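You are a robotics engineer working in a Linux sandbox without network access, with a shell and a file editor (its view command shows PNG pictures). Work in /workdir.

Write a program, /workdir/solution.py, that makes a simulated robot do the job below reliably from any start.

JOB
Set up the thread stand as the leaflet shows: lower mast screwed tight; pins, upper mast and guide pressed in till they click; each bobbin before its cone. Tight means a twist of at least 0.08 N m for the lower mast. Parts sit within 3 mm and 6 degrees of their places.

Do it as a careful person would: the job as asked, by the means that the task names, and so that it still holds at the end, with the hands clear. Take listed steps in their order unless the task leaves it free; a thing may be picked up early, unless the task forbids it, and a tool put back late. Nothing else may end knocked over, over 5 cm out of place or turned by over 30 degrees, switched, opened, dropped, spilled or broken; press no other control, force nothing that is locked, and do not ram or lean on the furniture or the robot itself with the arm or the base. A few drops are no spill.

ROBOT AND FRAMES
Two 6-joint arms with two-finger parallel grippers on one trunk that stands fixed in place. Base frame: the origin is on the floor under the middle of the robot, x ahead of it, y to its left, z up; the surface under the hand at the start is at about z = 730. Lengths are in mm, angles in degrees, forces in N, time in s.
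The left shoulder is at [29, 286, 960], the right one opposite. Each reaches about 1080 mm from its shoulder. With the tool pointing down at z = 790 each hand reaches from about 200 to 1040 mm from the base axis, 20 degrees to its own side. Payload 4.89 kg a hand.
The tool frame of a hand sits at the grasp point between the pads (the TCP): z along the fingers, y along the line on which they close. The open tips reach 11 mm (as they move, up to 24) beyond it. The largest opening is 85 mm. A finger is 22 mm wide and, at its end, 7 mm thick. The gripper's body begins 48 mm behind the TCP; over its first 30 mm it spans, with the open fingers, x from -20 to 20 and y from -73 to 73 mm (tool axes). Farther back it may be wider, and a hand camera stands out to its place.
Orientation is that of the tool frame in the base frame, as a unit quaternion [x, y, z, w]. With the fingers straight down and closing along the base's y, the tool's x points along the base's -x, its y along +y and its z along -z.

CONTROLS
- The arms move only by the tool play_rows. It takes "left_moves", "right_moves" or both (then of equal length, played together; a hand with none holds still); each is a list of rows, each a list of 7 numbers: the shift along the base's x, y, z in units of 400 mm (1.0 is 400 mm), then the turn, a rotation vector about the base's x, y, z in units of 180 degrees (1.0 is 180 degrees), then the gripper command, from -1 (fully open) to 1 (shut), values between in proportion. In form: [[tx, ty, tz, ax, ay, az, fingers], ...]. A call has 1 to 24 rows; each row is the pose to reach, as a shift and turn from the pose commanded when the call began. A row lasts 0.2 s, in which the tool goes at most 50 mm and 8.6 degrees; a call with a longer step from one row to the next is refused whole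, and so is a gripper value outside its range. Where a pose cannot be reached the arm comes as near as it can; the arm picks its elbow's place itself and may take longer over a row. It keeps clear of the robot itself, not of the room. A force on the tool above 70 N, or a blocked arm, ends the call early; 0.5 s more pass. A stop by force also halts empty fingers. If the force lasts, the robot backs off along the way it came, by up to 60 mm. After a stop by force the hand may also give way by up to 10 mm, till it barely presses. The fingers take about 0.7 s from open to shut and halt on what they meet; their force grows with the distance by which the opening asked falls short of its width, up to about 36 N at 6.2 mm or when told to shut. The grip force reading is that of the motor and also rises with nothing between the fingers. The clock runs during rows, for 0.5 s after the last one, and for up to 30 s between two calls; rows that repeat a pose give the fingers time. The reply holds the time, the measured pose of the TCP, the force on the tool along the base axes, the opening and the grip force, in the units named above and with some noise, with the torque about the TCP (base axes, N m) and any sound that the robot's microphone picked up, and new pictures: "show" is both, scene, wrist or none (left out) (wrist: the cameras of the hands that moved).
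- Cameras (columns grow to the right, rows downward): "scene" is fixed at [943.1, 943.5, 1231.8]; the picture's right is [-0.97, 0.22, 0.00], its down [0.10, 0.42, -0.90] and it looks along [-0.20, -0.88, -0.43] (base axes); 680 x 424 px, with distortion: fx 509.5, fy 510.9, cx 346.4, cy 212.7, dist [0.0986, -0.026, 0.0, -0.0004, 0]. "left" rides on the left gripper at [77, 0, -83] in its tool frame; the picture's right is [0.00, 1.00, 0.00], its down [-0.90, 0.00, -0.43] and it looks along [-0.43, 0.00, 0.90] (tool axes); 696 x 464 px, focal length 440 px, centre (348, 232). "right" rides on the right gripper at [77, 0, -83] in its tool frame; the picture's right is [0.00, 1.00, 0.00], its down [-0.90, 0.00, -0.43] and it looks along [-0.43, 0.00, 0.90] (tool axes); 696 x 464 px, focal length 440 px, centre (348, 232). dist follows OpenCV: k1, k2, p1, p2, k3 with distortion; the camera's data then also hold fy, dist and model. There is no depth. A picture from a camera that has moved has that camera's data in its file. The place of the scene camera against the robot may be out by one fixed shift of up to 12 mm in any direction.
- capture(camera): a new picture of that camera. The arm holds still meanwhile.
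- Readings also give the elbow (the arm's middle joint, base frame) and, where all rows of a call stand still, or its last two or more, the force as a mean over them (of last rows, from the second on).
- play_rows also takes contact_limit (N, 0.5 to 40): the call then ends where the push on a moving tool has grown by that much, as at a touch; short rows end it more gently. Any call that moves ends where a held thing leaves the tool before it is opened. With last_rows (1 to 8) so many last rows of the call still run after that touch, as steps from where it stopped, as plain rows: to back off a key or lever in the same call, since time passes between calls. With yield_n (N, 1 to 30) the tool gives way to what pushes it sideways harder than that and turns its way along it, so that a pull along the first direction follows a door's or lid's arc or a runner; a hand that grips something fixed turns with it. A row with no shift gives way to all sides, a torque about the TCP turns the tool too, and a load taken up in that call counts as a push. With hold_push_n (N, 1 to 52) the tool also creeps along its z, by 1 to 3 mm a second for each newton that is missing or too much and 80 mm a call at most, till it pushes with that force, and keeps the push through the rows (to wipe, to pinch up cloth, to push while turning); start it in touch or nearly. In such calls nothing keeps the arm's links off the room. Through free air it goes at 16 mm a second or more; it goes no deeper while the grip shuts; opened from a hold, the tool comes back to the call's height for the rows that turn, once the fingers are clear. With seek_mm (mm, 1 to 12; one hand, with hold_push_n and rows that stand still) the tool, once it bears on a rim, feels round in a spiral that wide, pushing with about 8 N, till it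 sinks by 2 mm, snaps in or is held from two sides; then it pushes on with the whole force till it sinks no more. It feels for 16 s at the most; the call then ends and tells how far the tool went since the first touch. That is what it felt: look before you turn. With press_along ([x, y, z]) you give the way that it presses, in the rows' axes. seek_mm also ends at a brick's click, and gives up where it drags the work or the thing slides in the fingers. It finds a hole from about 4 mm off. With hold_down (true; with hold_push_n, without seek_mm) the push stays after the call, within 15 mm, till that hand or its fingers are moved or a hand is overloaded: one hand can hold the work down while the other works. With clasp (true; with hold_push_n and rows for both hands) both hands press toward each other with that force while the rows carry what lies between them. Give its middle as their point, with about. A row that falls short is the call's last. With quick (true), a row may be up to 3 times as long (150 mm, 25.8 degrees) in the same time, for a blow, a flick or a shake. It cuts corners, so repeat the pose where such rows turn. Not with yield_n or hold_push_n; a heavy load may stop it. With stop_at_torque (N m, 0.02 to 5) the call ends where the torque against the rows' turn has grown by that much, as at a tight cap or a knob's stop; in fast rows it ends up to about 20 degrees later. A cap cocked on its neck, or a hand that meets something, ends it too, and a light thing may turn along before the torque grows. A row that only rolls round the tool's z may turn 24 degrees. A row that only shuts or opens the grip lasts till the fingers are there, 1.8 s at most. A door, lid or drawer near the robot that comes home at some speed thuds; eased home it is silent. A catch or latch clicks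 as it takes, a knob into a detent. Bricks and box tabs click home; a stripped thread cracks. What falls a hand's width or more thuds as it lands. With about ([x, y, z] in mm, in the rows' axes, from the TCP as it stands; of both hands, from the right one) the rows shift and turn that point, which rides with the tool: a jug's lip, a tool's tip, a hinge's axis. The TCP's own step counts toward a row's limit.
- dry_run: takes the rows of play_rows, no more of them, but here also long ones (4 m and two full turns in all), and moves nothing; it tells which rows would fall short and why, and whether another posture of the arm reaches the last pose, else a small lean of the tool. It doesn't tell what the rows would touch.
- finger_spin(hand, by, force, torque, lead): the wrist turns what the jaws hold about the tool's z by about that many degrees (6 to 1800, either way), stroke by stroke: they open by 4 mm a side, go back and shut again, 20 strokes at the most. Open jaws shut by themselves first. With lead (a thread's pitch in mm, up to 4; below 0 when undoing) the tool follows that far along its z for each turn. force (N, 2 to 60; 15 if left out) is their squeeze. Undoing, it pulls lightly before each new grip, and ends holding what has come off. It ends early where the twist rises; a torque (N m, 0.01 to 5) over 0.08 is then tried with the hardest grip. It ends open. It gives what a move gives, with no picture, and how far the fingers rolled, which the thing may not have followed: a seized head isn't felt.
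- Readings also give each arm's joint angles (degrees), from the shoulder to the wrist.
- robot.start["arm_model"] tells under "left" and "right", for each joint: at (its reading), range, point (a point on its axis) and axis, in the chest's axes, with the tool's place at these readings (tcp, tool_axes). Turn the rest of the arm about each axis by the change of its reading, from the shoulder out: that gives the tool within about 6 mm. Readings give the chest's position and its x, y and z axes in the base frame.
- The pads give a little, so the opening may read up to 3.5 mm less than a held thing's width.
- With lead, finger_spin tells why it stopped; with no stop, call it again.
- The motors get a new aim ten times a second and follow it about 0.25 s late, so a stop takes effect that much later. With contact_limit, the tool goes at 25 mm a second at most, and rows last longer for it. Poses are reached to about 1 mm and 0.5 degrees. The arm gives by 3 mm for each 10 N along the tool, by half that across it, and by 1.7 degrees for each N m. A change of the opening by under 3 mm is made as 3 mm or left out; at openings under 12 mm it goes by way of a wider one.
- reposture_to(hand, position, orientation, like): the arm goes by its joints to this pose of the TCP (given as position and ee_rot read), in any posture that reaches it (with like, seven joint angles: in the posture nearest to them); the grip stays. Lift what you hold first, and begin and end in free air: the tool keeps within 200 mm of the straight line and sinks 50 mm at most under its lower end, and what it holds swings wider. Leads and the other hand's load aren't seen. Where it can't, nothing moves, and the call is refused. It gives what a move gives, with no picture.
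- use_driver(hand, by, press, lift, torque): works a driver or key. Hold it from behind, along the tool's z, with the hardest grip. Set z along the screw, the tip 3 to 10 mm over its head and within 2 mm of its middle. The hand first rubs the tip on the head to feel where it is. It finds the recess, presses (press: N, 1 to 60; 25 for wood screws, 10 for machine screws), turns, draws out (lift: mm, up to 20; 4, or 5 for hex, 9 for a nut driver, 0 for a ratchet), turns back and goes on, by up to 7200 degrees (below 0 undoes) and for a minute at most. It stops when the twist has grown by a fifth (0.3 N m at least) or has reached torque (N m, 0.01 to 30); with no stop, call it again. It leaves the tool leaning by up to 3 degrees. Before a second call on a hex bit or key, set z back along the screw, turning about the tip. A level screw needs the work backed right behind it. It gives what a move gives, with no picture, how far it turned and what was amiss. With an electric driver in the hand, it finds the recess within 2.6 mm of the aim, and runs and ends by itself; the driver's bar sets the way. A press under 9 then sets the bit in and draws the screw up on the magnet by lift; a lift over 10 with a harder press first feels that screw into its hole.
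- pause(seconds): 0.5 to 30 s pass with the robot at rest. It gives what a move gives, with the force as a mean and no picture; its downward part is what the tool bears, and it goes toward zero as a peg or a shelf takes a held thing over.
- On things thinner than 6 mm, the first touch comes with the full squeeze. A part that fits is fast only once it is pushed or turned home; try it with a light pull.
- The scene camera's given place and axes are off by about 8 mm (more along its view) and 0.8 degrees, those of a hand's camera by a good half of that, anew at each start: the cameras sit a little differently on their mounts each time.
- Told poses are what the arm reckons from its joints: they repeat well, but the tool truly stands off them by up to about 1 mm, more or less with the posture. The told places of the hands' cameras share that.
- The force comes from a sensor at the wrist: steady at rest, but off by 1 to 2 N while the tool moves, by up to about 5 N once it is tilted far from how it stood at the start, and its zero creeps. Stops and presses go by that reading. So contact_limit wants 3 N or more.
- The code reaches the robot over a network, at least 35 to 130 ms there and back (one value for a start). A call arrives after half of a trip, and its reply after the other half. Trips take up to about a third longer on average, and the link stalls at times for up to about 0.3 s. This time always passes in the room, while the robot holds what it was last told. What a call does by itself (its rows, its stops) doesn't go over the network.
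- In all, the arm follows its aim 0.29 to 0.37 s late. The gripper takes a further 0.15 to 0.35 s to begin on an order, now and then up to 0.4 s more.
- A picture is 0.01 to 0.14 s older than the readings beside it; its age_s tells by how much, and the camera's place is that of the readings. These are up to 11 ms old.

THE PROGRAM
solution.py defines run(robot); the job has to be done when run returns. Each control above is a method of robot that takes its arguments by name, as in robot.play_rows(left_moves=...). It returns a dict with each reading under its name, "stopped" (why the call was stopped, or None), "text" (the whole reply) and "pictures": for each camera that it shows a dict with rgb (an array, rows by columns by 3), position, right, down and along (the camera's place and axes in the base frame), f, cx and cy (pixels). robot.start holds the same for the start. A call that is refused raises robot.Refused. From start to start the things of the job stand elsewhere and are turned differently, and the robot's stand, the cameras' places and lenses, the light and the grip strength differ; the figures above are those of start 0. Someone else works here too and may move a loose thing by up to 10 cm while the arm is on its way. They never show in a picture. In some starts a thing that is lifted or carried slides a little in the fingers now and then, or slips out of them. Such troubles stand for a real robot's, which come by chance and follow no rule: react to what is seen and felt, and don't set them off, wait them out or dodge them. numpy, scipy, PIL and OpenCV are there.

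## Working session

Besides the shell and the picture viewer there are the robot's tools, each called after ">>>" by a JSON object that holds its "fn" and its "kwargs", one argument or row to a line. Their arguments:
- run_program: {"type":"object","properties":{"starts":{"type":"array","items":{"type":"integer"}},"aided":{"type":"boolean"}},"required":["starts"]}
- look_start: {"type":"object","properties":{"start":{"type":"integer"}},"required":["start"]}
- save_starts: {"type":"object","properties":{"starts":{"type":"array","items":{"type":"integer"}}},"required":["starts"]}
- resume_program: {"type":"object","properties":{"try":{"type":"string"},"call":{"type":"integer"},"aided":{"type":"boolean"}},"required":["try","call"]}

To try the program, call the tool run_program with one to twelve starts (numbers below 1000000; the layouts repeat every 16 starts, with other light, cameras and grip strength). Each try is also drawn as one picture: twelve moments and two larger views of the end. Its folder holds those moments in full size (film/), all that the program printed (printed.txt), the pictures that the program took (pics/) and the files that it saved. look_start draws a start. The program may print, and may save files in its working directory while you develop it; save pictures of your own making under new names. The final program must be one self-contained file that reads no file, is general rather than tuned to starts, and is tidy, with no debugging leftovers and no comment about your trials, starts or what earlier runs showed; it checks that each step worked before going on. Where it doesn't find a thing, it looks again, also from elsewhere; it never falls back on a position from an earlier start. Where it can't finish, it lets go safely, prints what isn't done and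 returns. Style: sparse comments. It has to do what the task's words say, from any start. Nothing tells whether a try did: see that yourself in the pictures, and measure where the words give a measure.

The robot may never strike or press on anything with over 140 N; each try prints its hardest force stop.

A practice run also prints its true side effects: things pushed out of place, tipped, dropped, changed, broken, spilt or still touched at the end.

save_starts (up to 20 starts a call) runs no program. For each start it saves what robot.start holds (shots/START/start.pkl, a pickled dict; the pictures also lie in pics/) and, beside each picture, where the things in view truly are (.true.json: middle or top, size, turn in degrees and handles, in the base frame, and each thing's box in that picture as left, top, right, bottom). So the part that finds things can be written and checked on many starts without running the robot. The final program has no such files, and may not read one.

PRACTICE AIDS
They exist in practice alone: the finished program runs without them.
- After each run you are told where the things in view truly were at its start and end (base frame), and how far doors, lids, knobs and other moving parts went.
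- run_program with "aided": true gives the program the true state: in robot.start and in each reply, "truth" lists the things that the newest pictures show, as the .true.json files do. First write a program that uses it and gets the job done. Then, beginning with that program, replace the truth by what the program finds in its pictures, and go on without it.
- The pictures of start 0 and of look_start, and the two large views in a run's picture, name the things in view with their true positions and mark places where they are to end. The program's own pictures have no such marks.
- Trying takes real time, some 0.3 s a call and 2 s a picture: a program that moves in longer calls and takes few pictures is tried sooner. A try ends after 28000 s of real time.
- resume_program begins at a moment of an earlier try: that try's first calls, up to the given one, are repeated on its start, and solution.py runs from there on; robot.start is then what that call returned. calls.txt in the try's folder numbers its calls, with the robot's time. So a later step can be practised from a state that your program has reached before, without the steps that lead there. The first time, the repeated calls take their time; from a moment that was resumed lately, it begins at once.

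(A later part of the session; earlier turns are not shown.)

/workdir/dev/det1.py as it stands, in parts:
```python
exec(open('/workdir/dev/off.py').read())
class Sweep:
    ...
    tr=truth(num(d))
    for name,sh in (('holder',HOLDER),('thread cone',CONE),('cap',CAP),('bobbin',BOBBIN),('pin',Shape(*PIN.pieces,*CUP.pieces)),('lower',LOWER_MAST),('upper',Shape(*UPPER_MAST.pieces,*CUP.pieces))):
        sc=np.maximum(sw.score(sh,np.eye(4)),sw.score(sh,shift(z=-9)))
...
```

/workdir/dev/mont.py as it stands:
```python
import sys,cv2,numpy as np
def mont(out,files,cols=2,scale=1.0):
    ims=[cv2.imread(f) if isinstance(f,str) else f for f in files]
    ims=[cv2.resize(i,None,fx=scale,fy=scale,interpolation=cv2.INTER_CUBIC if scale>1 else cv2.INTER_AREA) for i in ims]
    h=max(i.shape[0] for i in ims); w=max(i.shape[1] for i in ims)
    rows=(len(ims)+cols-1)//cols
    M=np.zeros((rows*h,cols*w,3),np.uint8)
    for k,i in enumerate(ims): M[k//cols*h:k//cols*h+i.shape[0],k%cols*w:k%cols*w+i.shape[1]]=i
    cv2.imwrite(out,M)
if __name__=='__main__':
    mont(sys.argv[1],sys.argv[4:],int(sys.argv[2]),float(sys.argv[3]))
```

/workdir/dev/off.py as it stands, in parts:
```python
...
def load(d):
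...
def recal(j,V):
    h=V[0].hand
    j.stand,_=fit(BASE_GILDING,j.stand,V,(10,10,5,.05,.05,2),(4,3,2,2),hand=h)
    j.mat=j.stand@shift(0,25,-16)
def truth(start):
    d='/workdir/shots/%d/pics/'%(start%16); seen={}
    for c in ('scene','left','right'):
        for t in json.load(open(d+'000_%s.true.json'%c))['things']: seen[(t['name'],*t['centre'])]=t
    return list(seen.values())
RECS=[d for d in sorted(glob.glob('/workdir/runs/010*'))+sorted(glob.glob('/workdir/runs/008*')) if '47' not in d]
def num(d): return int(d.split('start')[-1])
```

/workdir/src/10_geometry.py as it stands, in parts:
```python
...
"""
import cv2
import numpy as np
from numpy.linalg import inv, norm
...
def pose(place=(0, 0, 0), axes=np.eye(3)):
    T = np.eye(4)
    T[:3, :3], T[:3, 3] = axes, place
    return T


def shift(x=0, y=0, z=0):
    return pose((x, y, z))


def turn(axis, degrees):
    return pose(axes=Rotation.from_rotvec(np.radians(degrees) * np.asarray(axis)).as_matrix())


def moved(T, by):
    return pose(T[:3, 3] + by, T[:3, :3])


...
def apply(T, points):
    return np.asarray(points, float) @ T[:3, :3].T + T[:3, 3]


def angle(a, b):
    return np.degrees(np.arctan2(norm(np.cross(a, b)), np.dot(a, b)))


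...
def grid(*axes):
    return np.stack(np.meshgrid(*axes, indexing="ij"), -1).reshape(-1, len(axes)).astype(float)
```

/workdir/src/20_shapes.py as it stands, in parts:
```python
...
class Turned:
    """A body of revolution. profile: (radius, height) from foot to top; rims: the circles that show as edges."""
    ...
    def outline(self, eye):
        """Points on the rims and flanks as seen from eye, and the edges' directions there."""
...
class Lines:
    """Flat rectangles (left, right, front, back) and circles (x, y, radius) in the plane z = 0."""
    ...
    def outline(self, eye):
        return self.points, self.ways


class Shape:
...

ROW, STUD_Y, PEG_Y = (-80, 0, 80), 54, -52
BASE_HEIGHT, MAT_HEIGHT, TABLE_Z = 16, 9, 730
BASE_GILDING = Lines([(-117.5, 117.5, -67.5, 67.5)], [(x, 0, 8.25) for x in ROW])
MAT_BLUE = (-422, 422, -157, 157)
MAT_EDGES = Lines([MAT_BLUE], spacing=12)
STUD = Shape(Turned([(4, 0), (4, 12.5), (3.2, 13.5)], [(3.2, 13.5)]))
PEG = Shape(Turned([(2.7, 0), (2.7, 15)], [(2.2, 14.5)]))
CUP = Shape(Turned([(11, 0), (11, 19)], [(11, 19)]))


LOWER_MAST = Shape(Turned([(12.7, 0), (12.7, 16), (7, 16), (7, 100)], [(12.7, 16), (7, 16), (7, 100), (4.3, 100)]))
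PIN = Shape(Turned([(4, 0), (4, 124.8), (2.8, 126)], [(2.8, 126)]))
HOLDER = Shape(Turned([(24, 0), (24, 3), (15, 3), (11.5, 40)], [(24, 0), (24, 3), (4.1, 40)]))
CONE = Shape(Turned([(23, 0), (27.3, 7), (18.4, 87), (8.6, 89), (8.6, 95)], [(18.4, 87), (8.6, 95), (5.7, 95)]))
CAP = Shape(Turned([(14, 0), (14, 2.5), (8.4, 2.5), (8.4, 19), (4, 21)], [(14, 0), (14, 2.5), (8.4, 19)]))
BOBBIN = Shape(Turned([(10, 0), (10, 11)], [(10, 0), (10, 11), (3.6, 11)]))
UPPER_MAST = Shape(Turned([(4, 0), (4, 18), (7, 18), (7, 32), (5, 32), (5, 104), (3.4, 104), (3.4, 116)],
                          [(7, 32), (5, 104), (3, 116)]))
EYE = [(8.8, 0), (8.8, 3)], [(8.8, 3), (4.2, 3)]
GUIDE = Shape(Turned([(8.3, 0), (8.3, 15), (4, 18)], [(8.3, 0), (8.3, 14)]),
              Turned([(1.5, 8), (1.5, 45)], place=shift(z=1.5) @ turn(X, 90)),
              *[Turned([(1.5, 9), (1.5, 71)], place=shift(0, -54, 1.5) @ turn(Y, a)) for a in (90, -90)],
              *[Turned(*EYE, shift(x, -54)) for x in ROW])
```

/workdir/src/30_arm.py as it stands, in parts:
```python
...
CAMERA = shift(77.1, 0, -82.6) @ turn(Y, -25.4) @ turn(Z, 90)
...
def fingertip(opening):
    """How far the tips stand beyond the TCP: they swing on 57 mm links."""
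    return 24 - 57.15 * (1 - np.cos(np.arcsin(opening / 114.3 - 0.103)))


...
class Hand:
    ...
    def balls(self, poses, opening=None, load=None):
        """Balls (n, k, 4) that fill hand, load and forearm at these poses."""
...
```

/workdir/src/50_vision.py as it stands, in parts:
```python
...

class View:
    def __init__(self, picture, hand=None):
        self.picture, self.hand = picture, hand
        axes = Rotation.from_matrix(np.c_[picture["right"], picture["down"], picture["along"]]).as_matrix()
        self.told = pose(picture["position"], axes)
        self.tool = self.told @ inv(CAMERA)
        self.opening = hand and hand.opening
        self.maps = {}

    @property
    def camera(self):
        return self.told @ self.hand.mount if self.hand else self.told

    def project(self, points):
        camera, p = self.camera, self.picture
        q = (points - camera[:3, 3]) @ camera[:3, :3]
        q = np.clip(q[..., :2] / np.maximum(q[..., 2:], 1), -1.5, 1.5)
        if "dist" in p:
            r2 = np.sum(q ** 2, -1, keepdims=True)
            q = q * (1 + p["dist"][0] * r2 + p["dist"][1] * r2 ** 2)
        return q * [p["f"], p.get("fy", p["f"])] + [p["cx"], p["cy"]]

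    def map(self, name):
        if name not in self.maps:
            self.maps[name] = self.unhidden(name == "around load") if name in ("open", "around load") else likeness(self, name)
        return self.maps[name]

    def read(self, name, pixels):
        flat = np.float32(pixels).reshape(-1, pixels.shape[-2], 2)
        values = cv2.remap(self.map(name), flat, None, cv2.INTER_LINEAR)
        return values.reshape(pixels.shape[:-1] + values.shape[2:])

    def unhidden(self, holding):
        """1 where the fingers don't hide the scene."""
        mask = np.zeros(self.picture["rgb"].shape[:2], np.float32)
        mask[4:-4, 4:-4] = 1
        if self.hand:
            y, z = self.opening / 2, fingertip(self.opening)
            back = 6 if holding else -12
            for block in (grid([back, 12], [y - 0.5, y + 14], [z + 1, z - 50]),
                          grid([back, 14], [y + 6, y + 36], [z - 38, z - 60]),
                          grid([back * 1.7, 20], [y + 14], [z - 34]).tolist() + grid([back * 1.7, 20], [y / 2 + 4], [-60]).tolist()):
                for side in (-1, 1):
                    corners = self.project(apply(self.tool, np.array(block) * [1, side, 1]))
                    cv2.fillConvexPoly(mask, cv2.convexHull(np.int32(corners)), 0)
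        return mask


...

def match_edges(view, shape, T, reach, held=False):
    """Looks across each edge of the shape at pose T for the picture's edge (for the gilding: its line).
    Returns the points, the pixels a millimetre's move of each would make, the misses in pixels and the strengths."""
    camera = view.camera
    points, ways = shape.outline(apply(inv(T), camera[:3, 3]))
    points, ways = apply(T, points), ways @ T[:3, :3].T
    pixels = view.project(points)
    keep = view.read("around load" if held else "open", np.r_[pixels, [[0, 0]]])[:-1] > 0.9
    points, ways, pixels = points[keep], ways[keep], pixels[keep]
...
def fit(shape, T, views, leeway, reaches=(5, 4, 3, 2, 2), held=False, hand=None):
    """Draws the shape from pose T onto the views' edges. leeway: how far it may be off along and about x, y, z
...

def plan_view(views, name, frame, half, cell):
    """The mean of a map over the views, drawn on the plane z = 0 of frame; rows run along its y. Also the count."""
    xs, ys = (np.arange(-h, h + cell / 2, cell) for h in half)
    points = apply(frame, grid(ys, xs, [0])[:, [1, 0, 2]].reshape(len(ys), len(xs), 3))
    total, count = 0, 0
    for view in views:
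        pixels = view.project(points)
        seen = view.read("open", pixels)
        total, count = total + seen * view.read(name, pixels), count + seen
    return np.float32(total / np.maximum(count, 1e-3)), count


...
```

```bash
cd /workdir && python3 - <<'E'
s=open('src/20_shapes.py').read()
a=s.index('ROW, STUD_Y')
s=s[:a]+'''ROW, STUD_Y, PEG_Y = (-80, 0, 80), 54, -52
BASE_HEIGHT, MAT_HEIGHT, TABLE_Z = 16, 8.5, 730
BASE_GILDING = Lines([(-117.5, 117.5, -67.5, 67.5)], [(x, 0, 8.25) for x in ROW])
MAT_EDGES = Lines([(-422, 422, -157, 157)], spacing=12)
STUD, PEG, CUP = Turned([(4, 0), (4, 13.5)]), Turned([(2.7, 0), (2.7, 15)]), Turned([(11, 0), (11, 19)], [(11, 19)])
RED, CREAM, TEAL = (-0.55, 0.9, -0.18), (0.45, 0.16, -0.25), (0.1, -0.43, -0.15)
WHITE, BLACK, STEEL = (0.5, 0.12, -0.15), (-0.75, 0.18, -0.15), (0, 0.16, -0.12)


@dataclass(eq=False)
class Kind:
    name: str
    shape: Shape
    colour: tuple       # log green, log red/green and log blue/green, less those of the mat
    hold: float         # the height on its axis at which it is gripped
    depth: float        # how far the fingertips go beyond that
    lying: float        # its tilt when it lies on its side
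    travel: float       # how far it slides from first touch to its seat
    clicks: bool = False
    rack: Turned = None

    @property
    def width(self):
        body = self.shape.pieces[0]
        return 2 * np.interp(self.hold - self.depth, body.heights, body.radii)

    @property
    def middle(self):
        return self.shape.balls[:, :3].mean(0)


CONE = Shape(Turned([(23, 0), (27.3, 7), (18.4, 87), (8.6, 89), (8.6, 95)], [(18.4, 87), (8.6, 95), (5.7, 95)]))
BOBBIN = Shape(Turned([(10, 0), (10, 11.3)], [(10, 0), (10, 11), (3.6, 11)]))
LOWER_MAST = Kind("lower mast", Shape(Turned([(12.7, 0), (12.7, 16), (7, 16), (7, 100)], [(12.7, 16), (7, 16), (7, 100), (4.3, 100)])),
                  STEEL, hold=82, depth=12, lying=94, travel=7.5, rack=STUD)
PIN = Kind("pin", Shape(Turned([(4, 0), (4, 124.8), (2.8, 126)], [(3, 126)])),
           STEEL, hold=112, depth=10, lying=90, travel=12, clicks=True, rack=CUP)
HOLDER = Kind("cone holder", Shape(Turned([(24, 0), (24, 3), (15, 3), (11.5, 40)], [(24, 0), (24, 3), (4.1, 40)])),
              WHITE, hold=30, depth=8, lying=109, travel=114)
CONES = [Kind(f"{name} cone", CONE, colour, hold=70, depth=12, lying=96, travel=111)
         for name, colour in (("red", RED), ("cream", CREAM), ("teal", TEAL))]
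CAP = Kind("cap", Shape(Turned([(14, 0), (14, 2.5), (8.4, 2.5), (8.4, 19), (4, 21)], [(14, 0), (14, 2.5), (8.4, 19)])),
           BLACK, hold=12, depth=6, lying=109, travel=16)
BOBBINS = [Kind(f"{name} bobbin", BOBBIN, colour, hold=6, depth=3.5, lying=90, travel=15)
           for name, colour in (("red", RED), ("cream", CREAM), ("teal", TEAL))]
UPPER_MAST = Kind("upper mast", Shape(Turned([(4, 0), (4, 18), (7, 18), (7, 32), (5, 32), (5, 104), (3.4, 104), (3.4, 116)],
                                             [(7, 32), (5, 104), (3, 116)])),
                  STEEL, hold=90, depth=10, lying=92, travel=18, clicks=True, rack=CUP)
GUIDE = Kind("guide", Shape(Turned([(8.2, 0), (8.2, 16), (4, 18)], [(8.2, 16)]),
                            Turned([(1.5, 8), (1.5, 45)], place=shift(z=1.5) @ turn(X, 90)),
                            *[Turned([(1.5, 9), (1.5, 71)], place=shift(0, -54, 1.5) @ turn(Y, a)) for a in (90, -90)],
                            *[Turned([(8.8, 0), (8.8, 3)], [(8.8, 3), (4.2, 3)], shift(x, -54)) for x in ROW]),
             (0.3, 0.12, -0.12), hold=11, depth=6, lying=195, travel=12, clicks=True)

# The leaflet's steps: what goes where in the stand's frame.
STEPS = [(LOWER_MAST, (0, STUD_Y, 0)),
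         *[(PIN, (x, 0, -12)) for x in ROW],
         *[(HOLDER, (x, 0, 0)) for x in ROW],
         *[(cone, (x, 0, 3)) for cone, x in zip(CONES, ROW)],
         *[(CAP, (x, 0, 98)) for x in ROW],
         *[(bobbin, (x, PEG_Y, 0)) for bobbin, x in zip(BOBBINS, ROW)],
         (UPPER_MAST, (0, STUD_Y, 82)),
         (GUIDE, (0, STUD_Y, 186))]


'''
open('src/20_shapes.py','w').write(s)
s=open('src/10_geometry.py').read()
s=s.replace('import cv2\n','from dataclasses import dataclass\n\nimport cv2\n')
open('src/10_geometry.py','w').write(s)

s=open('src/50_vision.py').read()
a=s.index('class View:'); b=s.index('def match_edges(')
s=s[:a]+'''class View:
    def __init__(self, picture, hand):
        self.picture, self.hand, self.opening = picture, hand, hand.opening
        axes = Rotation.from_matrix(np.c_[picture["right"], picture["down"], picture["along"]]).as_matrix()
        self.told = pose(picture["position"], axes)
        self.tool = self.told @ inv(CAMERA)
        self.lens = np.array([[picture["f"], 0, picture["cx"]], [0, picture["f"], picture["cy"]], [0, 0, 1]])
        self.maps = {}

    @property
    def camera(self):
        return self.told @ self.hand.mount

    def project(self, points):
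        camera = self.camera
        q = (points - camera[:3, 3]) @ camera[:3, :3]
        return np.clip(q[..., :2] / np.maximum(q[..., 2:], 1), -1.5, 1.5) * self.lens[0, 0] + self.lens[:2, 2]

    def map(self, name):
        if name not in self.maps:
            self.maps[name] = self.unhidden(name == "around load") if name in ("open", "around load") else self.filtered(name)
        return self.maps[name]

    def read(self, name, pixels):
        flat = np.float32(pixels).reshape(-1, pixels.shape[-2], 2)
        values = cv2.remap(self.map(name), flat, None, cv2.INTER_LINEAR)
        return values.reshape(pixels.shape[:-1] + values.shape[2:])

    def sees(self, points):
        return self.read("open", self.project(points)) > 0.9

    def unhidden(self, holding):
        """1 where the fingers don't hide the scene."""
        mask = np.zeros(self.picture["rgb"].shape[:2], np.float32)
        mask[4:-4, 4:-4] = 1
        y, z = self.opening / 2, fingertip(self.opening)
        back = 6 if holding else -12
        for block in (grid([back, 12], [y - 0.5, y + 14], [z + 1, z - 50]),
                      grid([back, 14], [y + 6, y + 36], [z - 38, z - 60]),
                      np.r_[grid([back * 1.7, 20], [y + 14], [z - 34]), grid([back * 1.7, 20], [y / 2 + 4], [-60])]):
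            for side in (-1, 1):
                corners = self.project(apply(self.tool, block * [1, side, 1]))
                cv2.fillConvexPoly(mask, cv2.convexHull(np.int32(corners)), 0)
        return mask

    def filtered(self, name):
        rgb = cv2.GaussianBlur(np.float32(self.picture["rgb"]), (0, 0), 0.7)
        if name == "tone":
            return np.sqrt(rgb + 4)
        if name == "gilt":
            return cv2.morphologyEx((rgb[..., 0] + rgb[..., 1]) / 2 - rgb[..., 2], cv2.MORPH_TOPHAT, np.ones((11, 11))) / 40
        r, g, b = cv2.split(np.log(rgb + 6))
        if name == "colour":
            return cv2.merge([g, r - g, b - g])
        lit = np.clip((b - np.median(b) + 0.3) / 0.5, 0, 1)
        warm, cool = np.percentile((b - r)[lit > 0.5], (25, 96))
        return lit * np.clip((b - r - warm) / max(cool - warm, 0.3), 0, 1)


'''+s[b:]
a=s.index('def plan_view(')
s=s[:a]+'''class Plan:
    """The views drawn onto level planes over a frame, in square cells; rows run along its y."""
    PAD = 80

    def __init__(self, views, frame, half, cell):
        self.views, self.frame, self.half, self.cell = views, frame, np.array(half), cell
        self.size = tuple(int(2 * h / cell) + 1 for h in half)
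        self.slices = {}

    def place(self, spot):
        return self.frame @ shift(*np.array(spot) * self.cell - self.half)

    def draw(self, view, name, height=0):
        warp = view.lens @ (inv(view.camera) @ self.place((0, 0)) @ shift(z=height))[:3, [0, 1, 3]] * [self.cell, self.cell, 1]
        return cv2.warpPerspective(view.map(name), warp, self.size, flags=cv2.INTER_LINEAR | cv2.WARP_INVERSE_MAP)

    def match(self, name, level, pattern, reach, yaws):
        """Slides and turns pattern(x, y) over the mean of a map, less level. Returns the best pose."""
        seen = [self.draw(view, "open") for view in self.views]
        plan = sum(s * (np.minimum(self.draw(v, name), 1) - level) for s, v in zip(seen, self.views)) / np.maximum(sum(seen), 1)
        x, y = np.meshgrid(*[np.arange(-(reach // self.cell), reach // self.cell + 1) * self.cell] * 2)
        found = []
        for yaw in yaws:
            c, s = turn(Z, yaw)[:2, 0]
            match = cv2.filter2D(plan, -1, np.float32(pattern(c * x + s * y, c * y - s * x)), borderType=cv2.BORDER_CONSTANT)
            found.append((match.max(), cv2.minMaxLoc(match)[3], yaw))
        _, spot, yaw = max(found)
        return self.place(spot) @ turn(Z, yaw)

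    def edges(self, height):
        """The edges on which the views agree at this height, as vectors of twice the gradient's angle."""
        if height not in self.slices:
            total, count = 0, 0.5
            for view in self.views:
                seen, tone = cv2.erode(self.draw(view, "open", height), None), self.draw(view, "tone", height)
                gx, gy = cv2.Sobel(tone, -1, 1, 0, scale=1 / 8), cv2.Sobel(tone, -1, 0, 1, scale=1 / 8)
                a, b = (gx * gx - gy * gy) @ np.ones(3, np.float32), (gx * gy) @ np.full(3, 2, np.float32)
                total, count = total + np.array([a, b]) * (seen / (cv2.magnitude(a, b) + 0.2)), count + seen
            self.slices[height] = np.pad(total / count, ((0, 0), (self.PAD,) * 2, (self.PAD,) * 2))
        return self.slices[height]

    def candidates(self, shape, rests, count):
        """The poses, each one of the rests slid over the plan, at which the shape's outline from above fits best."""
        scores = np.zeros((len(rests), *self.size[::-1]), np.float32)
        for score, rest in zip(scores, rests):
            points, ways = shape.outline(apply(inv(rest), 3000 * Z))
            points, ways = apply(rest, points), ways @ rest[:3, :3].T
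            level = abs(ways[:, 2]) < 0.75
            for (x, y, z), way in zip(points[level], ways[level]):
                i, j = self.PAD + round(y / self.cell), self.PAD + round(x / self.cell)
                a, b = self.edges(4 * round(z / 4))[:, i:i + self.size[1], j:j + self.size[0]]
                twice = 2 * np.arctan2(way[1], way[0])
                cv2.scaleAdd(a, -np.cos(twice) / level.sum(), score, score)
                cv2.scaleAdd(b, -np.sin(twice) / level.sum(), score, score)
        best = scores.max(0)
        peaks = np.argwhere((best == cv2.dilate(best, np.ones((11, 11)))) & (best > 0.15))
        peaks = peaks[np.argsort(-best[tuple(peaks.T)])][:count]
        return [self.place((j, i)) @ rests[scores[:, i, j].argmax()] for i, j in peaks]


def facing_robot(T):
    """T or T turned half round, whichever has its y point away from the robot."""
    return T if T[:2, 1] @ T[:2, 3] > 0 else T @ turn(Z, 180)


def find_mat(views):
    def pattern(x, y):
        beyond = np.maximum(abs(x) - 422, abs(y) - 157)
        inside, around = beyond < 0, (beyond > 0) & (beyond < 40)
        return inside / inside.sum() - around / around.sum()

    plan = Plan(views, shift(630, 0, TABLE_Z + MAT_HEIGHT), (560, 1100), 10)
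    return facing_robot(plan.match("blue", 0.3, pattern, 540, range(0, 180, 2)))


def find_base(view, mat):
    def pattern(x, y):
        off = np.min([abs(np.maximum(abs(x) - 117.5, abs(y) - 67.5))] + [abs(np.hypot(x - u, y) - 8.25) for u in ROW], 0)
        line, halo = np.exp(-(off / 2.5) ** 2), np.exp(-(off / 9) ** 2)
        return line / line.sum() - halo / halo.sum()

    base = Plan([view], mat @ shift(z=BASE_HEIGHT), (330, 250), 2).match("gilt", 0, pattern, 150, range(-90, 90, 2))
    return fit(BASE_GILDING, base, [view], (10, 10, 10, 1, 1, 3), (8, 6, 4, 3, 2))


def resting(kind, tilt, yaws, grounds):
    """Poses of a part with this tilt that touch these heights, its middle over the origin."""
    T = turn(X, tilt) @ shift(*-kind.middle)
    lowest = np.min(apply(T, kind.shape.balls[:, :3])[:, 2] - kind.shape.balls[:, 3])
    return [turn(Z, yaw) @ moved(T, (ground - lowest) * Z) for yaw in yaws for ground in grounds]


def best_views(kind, T, views, count=6):
    """The nearest of the views that show most of a part."""
    body = apply(T, kind.shape.balls[:, :3])
    showing = [view for view in views if view.sees(body).mean() > 0.7]
    return sorted(showing, key=lambda view: norm(view.camera[:3, 3] - T[:3, 3]))[:count]


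def colour_match(kind, T, views, mat):
    """How well the colour at T, against that of the mat close by, suits this kind: 0 to 1."""
    ground = apply(mat, grid(np.arange(-410, 411, 12), np.arange(-145, 146, 12), [0]))
    ground = ground[np.argsort(norm(ground - T[:3, 3], axis=1))]
    colours = []
    for view in views:
        body, around = apply(T, kind.shape.balls[:, :3]), view.project(ground[view.sees(ground)][:500].tolist() + [T[:3, 3]])
        around = view.read("colour", around)
        around = around[around[:, 2] - around[:, 1] >= np.median(around[:, 2] - around[:, 1])][:100]
        colours.append(np.median(view.read("colour", view.project(body[view.sees(body)])), 0) - np.median(around, 0))
    return np.exp(-0.5 * np.sum(((np.median(colours, 0) - kind.colour) / [0.8, 0.4, 0.5]) ** 2))


'''
open('src/50_vision.py','w').write(s)
E
cat > dev/det2.py <<'E'
exec(open('/workdir/dev/off.py').read())
KINDS=[]
for k,_ in STEPS:
    if k not in KINDS: KINDS.append(k)
TN={'cone holder':'cone holder','cap':'spool cap','pin':'spool pin'}
for d in RECS[int(sys.argv[1]):int(sys.argv[2])]:
    j,V,r=load(d); recal(j,V); t0=time.time(); print(d[-8:])
    fr=j.mat@shift(0,45,0); plan=Plan(V,fr,(470,250),2); tr=truth(num(d)); cache={}
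    for k in KINDS:
        t1=time.time()
        if k.shape not in cache:
            sh=Shape(*k.shape.pieces,k.rack) if k.rack else k.shape
            rests=resting(k,0,range(0,360,3) if k is GUIDE else [0],(0,-MAT_HEIGHT))
            if k is GUIDE: rests=resting(k,0,range(0,360,3),(0,))
            if k in (CAP,HOLDER): rests+=resting(k,18,range(0,360,90),(-MAT_HEIGHT,))+resting(k,33,range(0,360,90),(-MAT_HEIGHT,))
            C=plan.candidates(sh,rests,14 if k.rack else 8); t2=time.time(); o=[]
            for T in C:
                vs=best_views(k,T,V)
                if not vs: continue
                T,s=fit(sh,T,vs,(4,4,3,6,6,3),(5,4,3,2)); o.append((T,s,vs))
            cache[k.shape]=o
        name=TN.get(k.name) or k.name.replace(' cone',' thread cone').replace(' bobbin',' wound bobbin')
        P=[t for t in tr if t['name']==name]
        res=sorted([(s,colour_match(k,T,vs,j.mat),T) for T,s,vs in cache[k.shape]],key=lambda x:-x[0]*x[1])[:5]
        def tag(T):
            if not P: return '(%d,%d)'%tuple(apply(inv(j.stand),T[:3,3])[:2])
            c=apply(T,[0,0,k.shape.pieces[0].heights[-1]/2]); t=min(P,key=lambda t:norm(c-t['centre'])); e=norm(c-t['centre'])
            return '*%.0f/%.0f'%(e,angle(T[:3,2],Z)-t['tilt']) if e<12 else ''
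        print('  ',k.name.ljust(12),' '.join('%.2fx%.2f%s'%(s,c,tag(T)) for s,c,T in res[:5 if len(P)==3 else 2]))
    print('  t',round(time.time()-t0,1),len(plan.slices))
E
python3 dev/det2.py 0 11
```

```text
_start32
   lower mast   0.88x0.93(274,135) 0.34x0.99(87,140)
   pin          0.87x0.88*2/0 0.83x0.92*1/0 0.85x0.85*2/0 0.48x0.97 0.46x0.93
   cone holder  0.87x0.98*1/0 0.77x0.99*0/0 0.74x0.88*1/0 0.40x0.99 0.36x0.23
   red cone     0.82x0.68*9/1 0.43x0.25
   cream cone   0.61x0.99*4/1 0.36x0.95
   teal cone    0.73x1.00*1/0 0.61x0.28
   cap          0.85x0.99*1/0 0.84x0.98*0/1 0.84x0.97*1/1 0.45x0.95 0.57x0.55
   red bobbin   0.85x0.88*1/2 0.55x0.18
   cream bobbin 0.84x0.96*1/3 0.53x0.88
   teal bobbin  0.83x0.96*0/4 0.84x0.34
   upper mast   0.83x0.95(329,124) 0.65x0.88(-250,140)
   guide        0.87x0.98(384,45) 0.66x0.95(347,-56)
  t 7.7 21
_start34
   lower mast   0.91x0.73(275,135) 0.56x0.85(330,126)
   pin          0.87x0.98*3/0 0.86x0.96*2/0 0.82x0.99*2/0 0.75x0.93 0.53x0.94
   cone holder  0.87x1.00*1/0 0.86x0.99*1/0 0.86x0.98*1/0 0.50x0.94 0.30x0.40
   red cone     0.81x0.94*1/0 0.47x0.26
   cream cone   0.79x0.98*2/0 0.51x0.81
   teal cone    0.76x0.99*1/0 0.79x0.23
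   cap          0.87x0.98*1/1 0.85x0.95*1/0 0.85x0.95*1/1 0.50x0.76 0.65x0.55
   red bobbin   0.86x0.80*1/4 0.61x0.21
   cream bobbin 0.88x0.99*1/2 0.55x0.98
   teal bobbin  0.85x0.99*1/4 0.88x0.29
   upper mast   0.84x0.91(330,125) 0.63x0.96(-250,140)
   guide        0.91x0.98(341,-54) 0.72x0.99(244,-102)
  t 9.5 21
_start35
   lower mast   0.92x0.91(274,135) 0.54x0.74(331,126)
   pin          0.87x0.95*2/0 0.88x0.94*2/0 0.85x0.90*2/0 0.64x0.93 0.48x0.93
   cone holder  0.91x1.00*2/1 0.88x1.00*1/0 0.75x0.96*1/-0 0.48x0.99 0.36x0.32
   red cone     0.80x0.97*2/1 0.36x0.26
   cream cone   0.68x0.99*2/0 0.42x0.85
   teal cone    0.79x0.99*1/0 0.68x0.29
   cap          0.89x0.99*1/0 0.85x0.99*1/1 0.88x0.95*2/1 0.59x0.80 0.52x0.64
   red bobbin   0.86x1.00*1/1 0.51x0.16
   cream bobbin 0.86x0.92*1/4 0.63x0.87
   teal bobbin  0.89x0.99*1/4 0.86x0.44
   upper mast   0.87x0.92(329,124) 0.60x0.95(-305,140)
   guide        0.87x0.99(307,-75) 0.75x0.97(236,-157)
  t 7.4 21
_start37
   lower mast   0.93x0.87(274,135) 0.49x0.75(-379,28)
   pin          0.88x0.92*1/1 0.87x0.91*1/1 0.75x0.97 0.77x0.92*1/1 0.57x0.95
   cone holder  0.87x1.00*1/0 0.85x0.99*2/1 0.81x1.00*1/-1 0.52x0.95 0.33x0.29
   red cone     0.76x1.00*1/1 0.40x0.27
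   cream cone   0.78x0.98*1/0 0.40x0.94
   teal cone    0.82x0.99*1/0 0.78x0.26
   cap          0.90x1.00*1/1 0.88x1.00*1/0 0.84x0.94*2/0 0.58x0.61 0.63x0.56
   red bobbin   0.87x0.92*2/2 0.46x0.23
   cream bobbin 0.88x0.98*2/2 0.60x0.93
   teal bobbin  0.86x1.00*1/3 0.88x0.34
   upper mast   0.86x0.96(329,125) 0.58x0.94(275,134)
   guide        0.90x0.99(305,-4) 0.72x0.98(302,-112)
  t 12.6 21
_start38
   lower mast   0.89x0.62(274,135) 0.55x0.88(329,126)
   pin          0.86x0.98*1/0 0.83x0.98*2/0 0.79x0.99*2/0 0.73x0.98 0.55x1.00
   cone holder  0.85x0.93*2/0 0.82x0.86*1/0 0.82x0.79*1/0 0.52x0.93 0.30x0.36
   red cone     0.79x0.95*1/0 0.78x0.07
   cream cone   0.78x0.95*1/0 0.46x0.94
   teal cone    0.75x0.92*1/0 0.46x0.39
   cap          0.87x0.99*1/0 0.87x0.98*1/1 0.87x0.97*1/0 0.54x0.65 0.53x0.32
   red bobbin   0.89x0.93*1/3 0.63x0.21
   cream bobbin 0.87x0.97*1/1 0.54x0.95
   teal bobbin  0.84x1.00*1/3 0.87x0.27
   upper mast   0.85x0.96(329,124) 0.62x0.99(275,134)
   guide        0.84x0.99(341,-36) 0.66x0.96(236,-11)
  t 13.2 21
_start40
   lower mast   0.91x0.71(274,135) 0.51x0.81(329,125)
   pin          0.85x0.97*1/1 0.81x0.91*2/1 0.69x0.96 0.53x0.95 0.53x0.89
   cone holder  0.85x0.99*2/1 0.86x0.97*1/0 0.83x0.97*2/0 0.39x0.62 0.39x0.34
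   red cone     0.79x0.95*2/1 0.49x0.28
   cream cone   0.79x0.99*1/2 0.46x0.98
   teal cone    0.82x0.93*1/0 0.79x0.30
   cap          0.92x0.99*2/1 0.87x0.98*2/1 0.85x0.99*1/1 0.53x0.55 0.47x0.48
   red bobbin   0.86x0.96*2/3 0.53x0.23
   cream bobbin 0.87x1.00*2/2 0.64x0.95
   teal bobbin  0.86x0.98*2/3 0.87x0.28
   upper mast   0.86x0.95(329,125) 0.58x0.94(274,134)
   guide        0.87x0.99(235,-19) 0.72x0.97(343,-19)
  t 12.2 21
_start42
   lower mast   0.86x0.97(274,134) 0.49x0.83(370,-22)
   pin          0.83x0.95*2/0 0.80x0.92*2/0 0.85x0.85*2/0 0.68x0.97 0.49x0.96
   cone holder  0.83x0.99*0/0 0.78x1.00*1/0 0.77x1.00*1/-1 0.46x0.89 0.36x0.32
   red cone     0.75x0.77*2/2 0.44x0.23
   cream cone   0.67x0.97*2/1 0.46x0.91
   teal cone    0.74x0.99*1/1 0.46x0.42
   cap          0.85x0.99*1/0 0.74x0.90*1/3 0.75x0.85*1/3 0.50x0.90 0.59x0.52
   red bobbin   0.81x0.87*1/5 0.53x0.20
   cream bobbin 0.82x0.94*1/3 0.53x0.89
   teal bobbin  0.83x0.98*1/6 0.82x0.44
   upper mast   0.82x0.96(330,124) 0.65x0.95(-304,140)
   guide        0.86x0.97(235,-19) 0.71x0.96(343,-20)
  t 7.4 21
_start43
   lower mast   0.91x0.85(275,134) 0.52x0.86(330,126)
   pin          0.84x1.00*2/0 0.83x0.99*2/0 0.85x0.94*1/0 0.71x0.93 0.48x0.91
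   cone holder  0.84x0.99*1/1 0.86x0.97*1/0 0.83x0.98*1/0 0.43x0.89 0.31x0.34
   red cone     0.76x0.94*1/0 0.76x0.07
   cream cone   0.76x0.93*2/2 0.37x0.95
   teal cone    0.72x0.99*1/0 0.36x0.50
   cap          0.87x1.00*1/1 0.81x0.99*1/-0 0.80x0.99*1/1 0.63x0.74 0.51x0.51
   red bobbin   0.82x0.98*1/1 0.47x0.21
   cream bobbin 0.85x0.99*1/2 0.55x0.90
   teal bobbin  0.82x0.94*0/4 0.85x0.28
   upper mast   0.85x0.92(330,124) 0.58x1.00(-304,140)
   guide        0.87x0.98(305,-57) 0.72x0.95(401,-8)
  t 8.7 21
_start44
   lower mast   0.89x0.86(275,135) 0.62x0.92(329,126)
   pin          0.86x0.98*2/0 0.81x0.99*2/0 0.81x0.97*1/0 0.71x0.82 0.52x0.96
   cone holder  0.88x0.98*1/0 0.86x0.98*1/0 0.86x0.96*0/0 0.45x0.94 0.30x0.31
   red cone     0.76x0.99*1/1 0.35x0.35
   cream cone   0.71x0.98*2/1 0.47x0.79
   teal cone    0.74x0.97*1/0 0.71x0.25
   cap          0.83x0.99*1/0 0.85x0.96*0/1 0.82x0.96*1/-1 0.57x0.89 0.56x0.48
   red bobbin   0.87x0.94*1/1 0.49x0.21
   cream bobbin 0.88x0.99*1/3 0.55x0.95
   teal bobbin  0.84x0.91*1/4 0.88x0.34
   upper mast   0.84x0.80(330,124) 0.67x0.95(-250,140)
   guide        0.84x0.99(289,-69) 0.67x0.94(315,34)
  t 6.9 21
8_start1
   lower mast   0.89x0.91(274,135) 0.51x0.89(330,126)
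   pin          0.84x0.95*3/1 0.83x0.95*1/0 0.82x0.93*1/0 0.72x0.83 0.51x0.88
   cone holder  0.89x0.99*1/0 0.86x1.00*1/0 0.82x0.99*1/0 0.35x1.00 0.35x0.37
   red cone     0.74x0.99*1/0 0.44x0.29
   cream cone   0.67x0.96*1/0 0.35x0.88
   teal cone    0.73x1.00*1/0 0.67x0.42
   cap          0.85x1.00*1/0 0.82x0.96*1/0 0.81x0.85*2/2 0.57x0.57 0.54x0.51
   red bobbin   0.85x0.99*2/2 0.54x0.18
   cream bobbin 0.86x0.93*1/3 0.63x0.90
   teal bobbin  0.86x1.00*2/5 0.86x0.46
   upper mast   0.86x0.86(329,124) 0.58x0.95(-250,140)
   guide        0.91x0.99(259,-25) 0.75x0.99(211,-122)
  t 13.3 21
_start13
   lower mast   0.90x0.59(275,135) 0.42x0.90(193,130)
   pin          0.86x0.96*1/0 0.84x0.97*1/0 0.86x0.94*1/0 0.64x0.89 0.47x0.97
   cone holder  0.89x0.98*1/0 0.91x0.95*1/0 0.85x0.99*0/0 0.42x0.88 0.28x0.39
   red cone     0.38x0.35 0.76x0.08
   cream cone   0.76x0.97*1/0 0.34x0.97
   teal cone    0.75x1.00*1/3 0.39x0.46
   cap          0.85x0.99*1/0 0.85x0.98*1/1 0.85x0.98*1/1 0.54x0.50 0.51x0.48
   red bobbin   0.89x0.98*1/4 0.58x0.21
   cream bobbin 0.87x0.94*1/4 0.59x0.90
   teal bobbin  0.86x1.00*0/4 0.87x0.24
   upper mast   0.84x0.91(329,124) 0.59x0.97(-195,140)
   guide        0.90x0.94(318,-67) 0.73x0.98(303,-174)
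  t 7.9 21sol:99: RuntimeWarning: divide by zero encountered in scalar divide
```

```bash
cd /workdir && cat dev/e3.py; grep -n -i -E "heard|stopped|spin" runs/006_start0/printed.txt | cut -c1-420 | head -20; python3 - <<'E'
import pickle
r=pickle.load(open('/workdir/runs/010_start32/rec.pkl','rb')); print([o for n,k,o in r['log'] if n=='play_rows'][0])
E
```

```text
def run(robot):
    x=X(robot); h='left'
    x.move('right',[350,-560,1100])
    R=ori(-45); x.g[h]=G(36)
    goto(x,h,W(275,135,880),R); brief('above',x.last); x.snap(h,'m0')
    brief('down',x.move(h,W(275,135,832),hold=1))
    brief('grip',x.move(h,g=1))
    brief('lift',x.move(h,W(275,135,880))); x.snap(h,'m1')
    x.move(h,W(0,54,880)); brief('hover',x.move(h,W(0,54,832+16+13.5+4),hold=1)); x.snap(h,'m2')
    brief('touch',raw(x,h,[0,0,-20],10,contact_limit=5)); x.snap(h,'m3')
    brief('pause',robot.pause(seconds=0.5))
    brief('turn',raw(x,h,[0,0,0],10,rv=[0,0,-120],hold_push_n=5)); x.snap(h,'m4')
    for i in range(3):
        x.last=robot.finger_spin(hand=h,by=1800,force=20,torque=0.16,lead=1.25); brief('spin',x.last); x.snap(h,'m5_%d'%i)
        if x.last['stopped'] or 'twist' in x.last['text']: break
    print(x.last.keys())
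    x.sync(h); x.g[h]=G(36); x.move(h,hold=3); x.move(h,x.p[h]+[0,0,70]); x.snap(h,'m6')
    # pin
    R=ori(-15,25); x.g[h]=G(28); P=W(-195,140,864.3-16)-R[:,2]*8
    goto(x,h,P+[0,0,45],R,zs=940); x.snap(h,'p0'); brief('pdown',x.move(h,P,hold=1)); brief('grip',x.move(h,g=1))
    brief('lift',x.move(h,P+[0,0,60],step=15)); x.snap(h,'p1')
    x.move(h,P+[0,0,125]); Q=P+W(80,0,0)-W(-195,140,0)
    x.move(h,Q+[0,0,125]); brief('hover',x.move(h,Q+[0,0,16+4],hold=1)); x.snap(h,'p2')
    for lim in (5,12,20,28):
        brief('push%d'%lim,raw(x,h,[0,0,-25],12,contact_limit=lim)); brief('pause',robot.pause(seconds=0.5)); x.snap(h,'p3_%d'%lim)
        if 'click' in x.last['text']: break
        raw(x,h,[0,0,1])
    x.g[h]=G(28); brief('open',x.move(h,hold=3)); x.move(h,x.p[h]+[0,0,60]); x.snap(h,'p4')
6:touch t 16.2 uvz [-5.000e-01  5.380e+01  8.542e+02] F [-0.4, 0.3, 0.5] T [-0.01, -0.03, -0.01] w 14.0 35.5 | stopped in row 8 (left hand): the force on the tool changed by as much as was asked; the commanded pose now lies on the row's line, as far along as the tool got ["stopped in row 8 (left hand): the force on the tool changed by as much as was asked; the commanded pose now lies on the row's line, as far along a
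9:spin t 82.4 uvz [-3.000e-01  5.400e+01  8.514e+02] F [0.1, 0.2, 0.3] T [-0.01, 0.02, -0.01] w 22.0 0.2 | None ['fingers rolled: 900.0', 'strokes: 6']
10:spin t 118.0 uvz [-7.000e-01  5.430e+01  8.515e+02] F [0.0, -0.1, 0.3] T [0.03, -0.01, 0.0] w 22.0 0.1 | the twist at the wrist rose to the torque asked for ['fingers rolled: 199.0', 'strokes: 4', 'stopped: the twist at the wrist rose to the torque asked for']
11:dict_keys(['stopped', 'text', 'time_s', 'left_position', 'left_ee_rot', 'left_ft_force', 'left_mean force', 'left_ft_torque', 'left_opening', 'left_gripper_force', 'left_joint angles', 'left_elbow', 'right_position', 'right_ee_rot', 'right_ft_force', 'right_mean force', 'right_ft_torque', 'right_opening', 'right_gripper_force', 'right_joint angles', 'right_elbow', 'chest position', 'chest axes', 'fingers rolled', 
16:push5 t 137.1 uvz [ 81.8  -2.8 865.3] F [0.4, -0.6, -2.2] T [0.02, -0.04, 0.06] w 8.0 35.7 | stopped in row 8 (left hand): the force on the tool changed by as much as was asked; the commanded pose now lies on the row's line, as far along as the tool got ["stopped in row 8 (left hand): the force on the tool changed by as much as was asked; the commanded pose now lies on the row's line, as far along as the tool got"
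18:push12 t 141.2 uvz [ 81.7  -2.5 861.3] F [1.0, -0.8, -5.0] T [0.05, -0.08, 0.07] w 8.0 35.6 | stopped in row 7 (left hand): the force on the tool changed by as much as was asked; the commanded pose now lies on the row's line, as far along as the tool got ["stopped in row 7 (left hand): the force on the tool changed by as much as was asked; the commanded pose now lies on the row's line, as far along as the tool got
20:push20 t 145.7 uvz [ 81.8  -1.8 859.4] F [1.6, -0.4, 0.3] T [-0.03, -0.26, 0.04] w 8.0 35.6 | stopped in row 10 (left hand): the force on the tool changed by as much as was asked; the commanded pose now lies on the row's line, as far along as the tool got ['heard: snap', "stopped in row 10 (left hand): the force on the tool changed by as much as was asked; the commanded pose now lies on the row's line, as far alon
22:push28 t 150.2 uvz [ 81.2  -1.7 858.8] F [1.7, -0.8, 2.2] T [0.08, -0.16, 0.06] w 8.0 36.3 | stopped in row 9 (left hand): the force on the tool changed by as much as was asked; the commanded pose now lies on the row's line, as far along as the tool got ["stopped in row 9 (left hand): the force on the tool changed by as much as was asked; the commanded pose now lies on the row's line, as far along as the tool got"
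{'stopped': None, 'text': "time_s: 4.7\nleft_position: [575.9, 285.9, 1070.6]\nleft_ee_rot: [0.0, 1.0, 0.0, 0.0]\nleft_ft_force: [0.4, -0.6, -0.6]\nleft_mean force: [0.24, -0.48, -0.4]\nleft_ft_torque: [0.09, 0.04, 0.02]\nleft_opening: 85.3\nleft_gripper_force: 0.1\nleft_joint angles: [0.0, 4.1, 0.0, 96.4, 100.5, 90.0, 0.0]\nleft_elbow: [90.0, 413.0, 1384.0]\nright_position: [342.9, -702.6, 1130.0]\nright_ee_rot: [0.382, 0.924, -0.002, 0.0]\nright_ft_force: [0.5, 0.3, 0.0]\nright_mean force: [0.19, 0.24, 0.18]\nright_ft_torque: [-0.05, 0.08, 0.02]\nright_opening: 85.3\nright_gripper_force: 0.1\nright_joint angles: [-64.4, -15.8, 0.0, 105.4, 89.8, 90.2, -19.6]\nright_elbow: [15.9, -312.9, 1368.9]\nright joints allow a turn about the tool's z of: [190.0, -150.0]\nchest position: [-0.0, 0.2, 960.0]\nchest axes: [[1.0, 0.0, 0.0], [0.0, 1.0, 0.0], [0.0, 0.0, 1.0]]", 'time_s': 4.7, 'left_position': [575.9, 285.9, 1070.6], 'left_ee_rot': [0.0, 1.0, 0.0, 0.0], 'left_ft_force': [0.4, -0.6, -0.6], 'left_mean force': [0.24, -0.48, -0.4], 'left_ft_torque': [0.09, 0.04, 0.02], 'left_opening': 85.3, 'left_gripper_force': 0.1, 'left_joint angles': [0.0, 4.1, 0.0, 96.4, 100.5, 90.0, 0.0], 'left_elbow': [90.0, 413.0, 1384.0], 'right_position': [342.9, -702.6, 1130.0], 'right_ee_rot': [0.382, 0.924, -0.002, 0.0], 'right_ft_force': [0.5, 0.3, 0.0], 'right_mean force': [0.19, 0.24, 0.18], 'right_ft_torque': [-0.05, 0.08, 0.02], 'right_opening': 85.3, 'right_gripper_force': 0.1, 'right_joint angles': [-64.4, -15.8, 0.0, 105.4, 89.8, 90.2, -19.6], 'right_elbow': [15.9, -312.9, 1368.9], "right joints allow a turn about the tool's z of": [190.0, -150.0], 'chest position': [-0.0, 0.2, 960.0], 'chest axes': [[1.0, 0.0, 0.0], [0.0, 1.0, 0.0], [0.0, 0.0, 1.0]]}
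```

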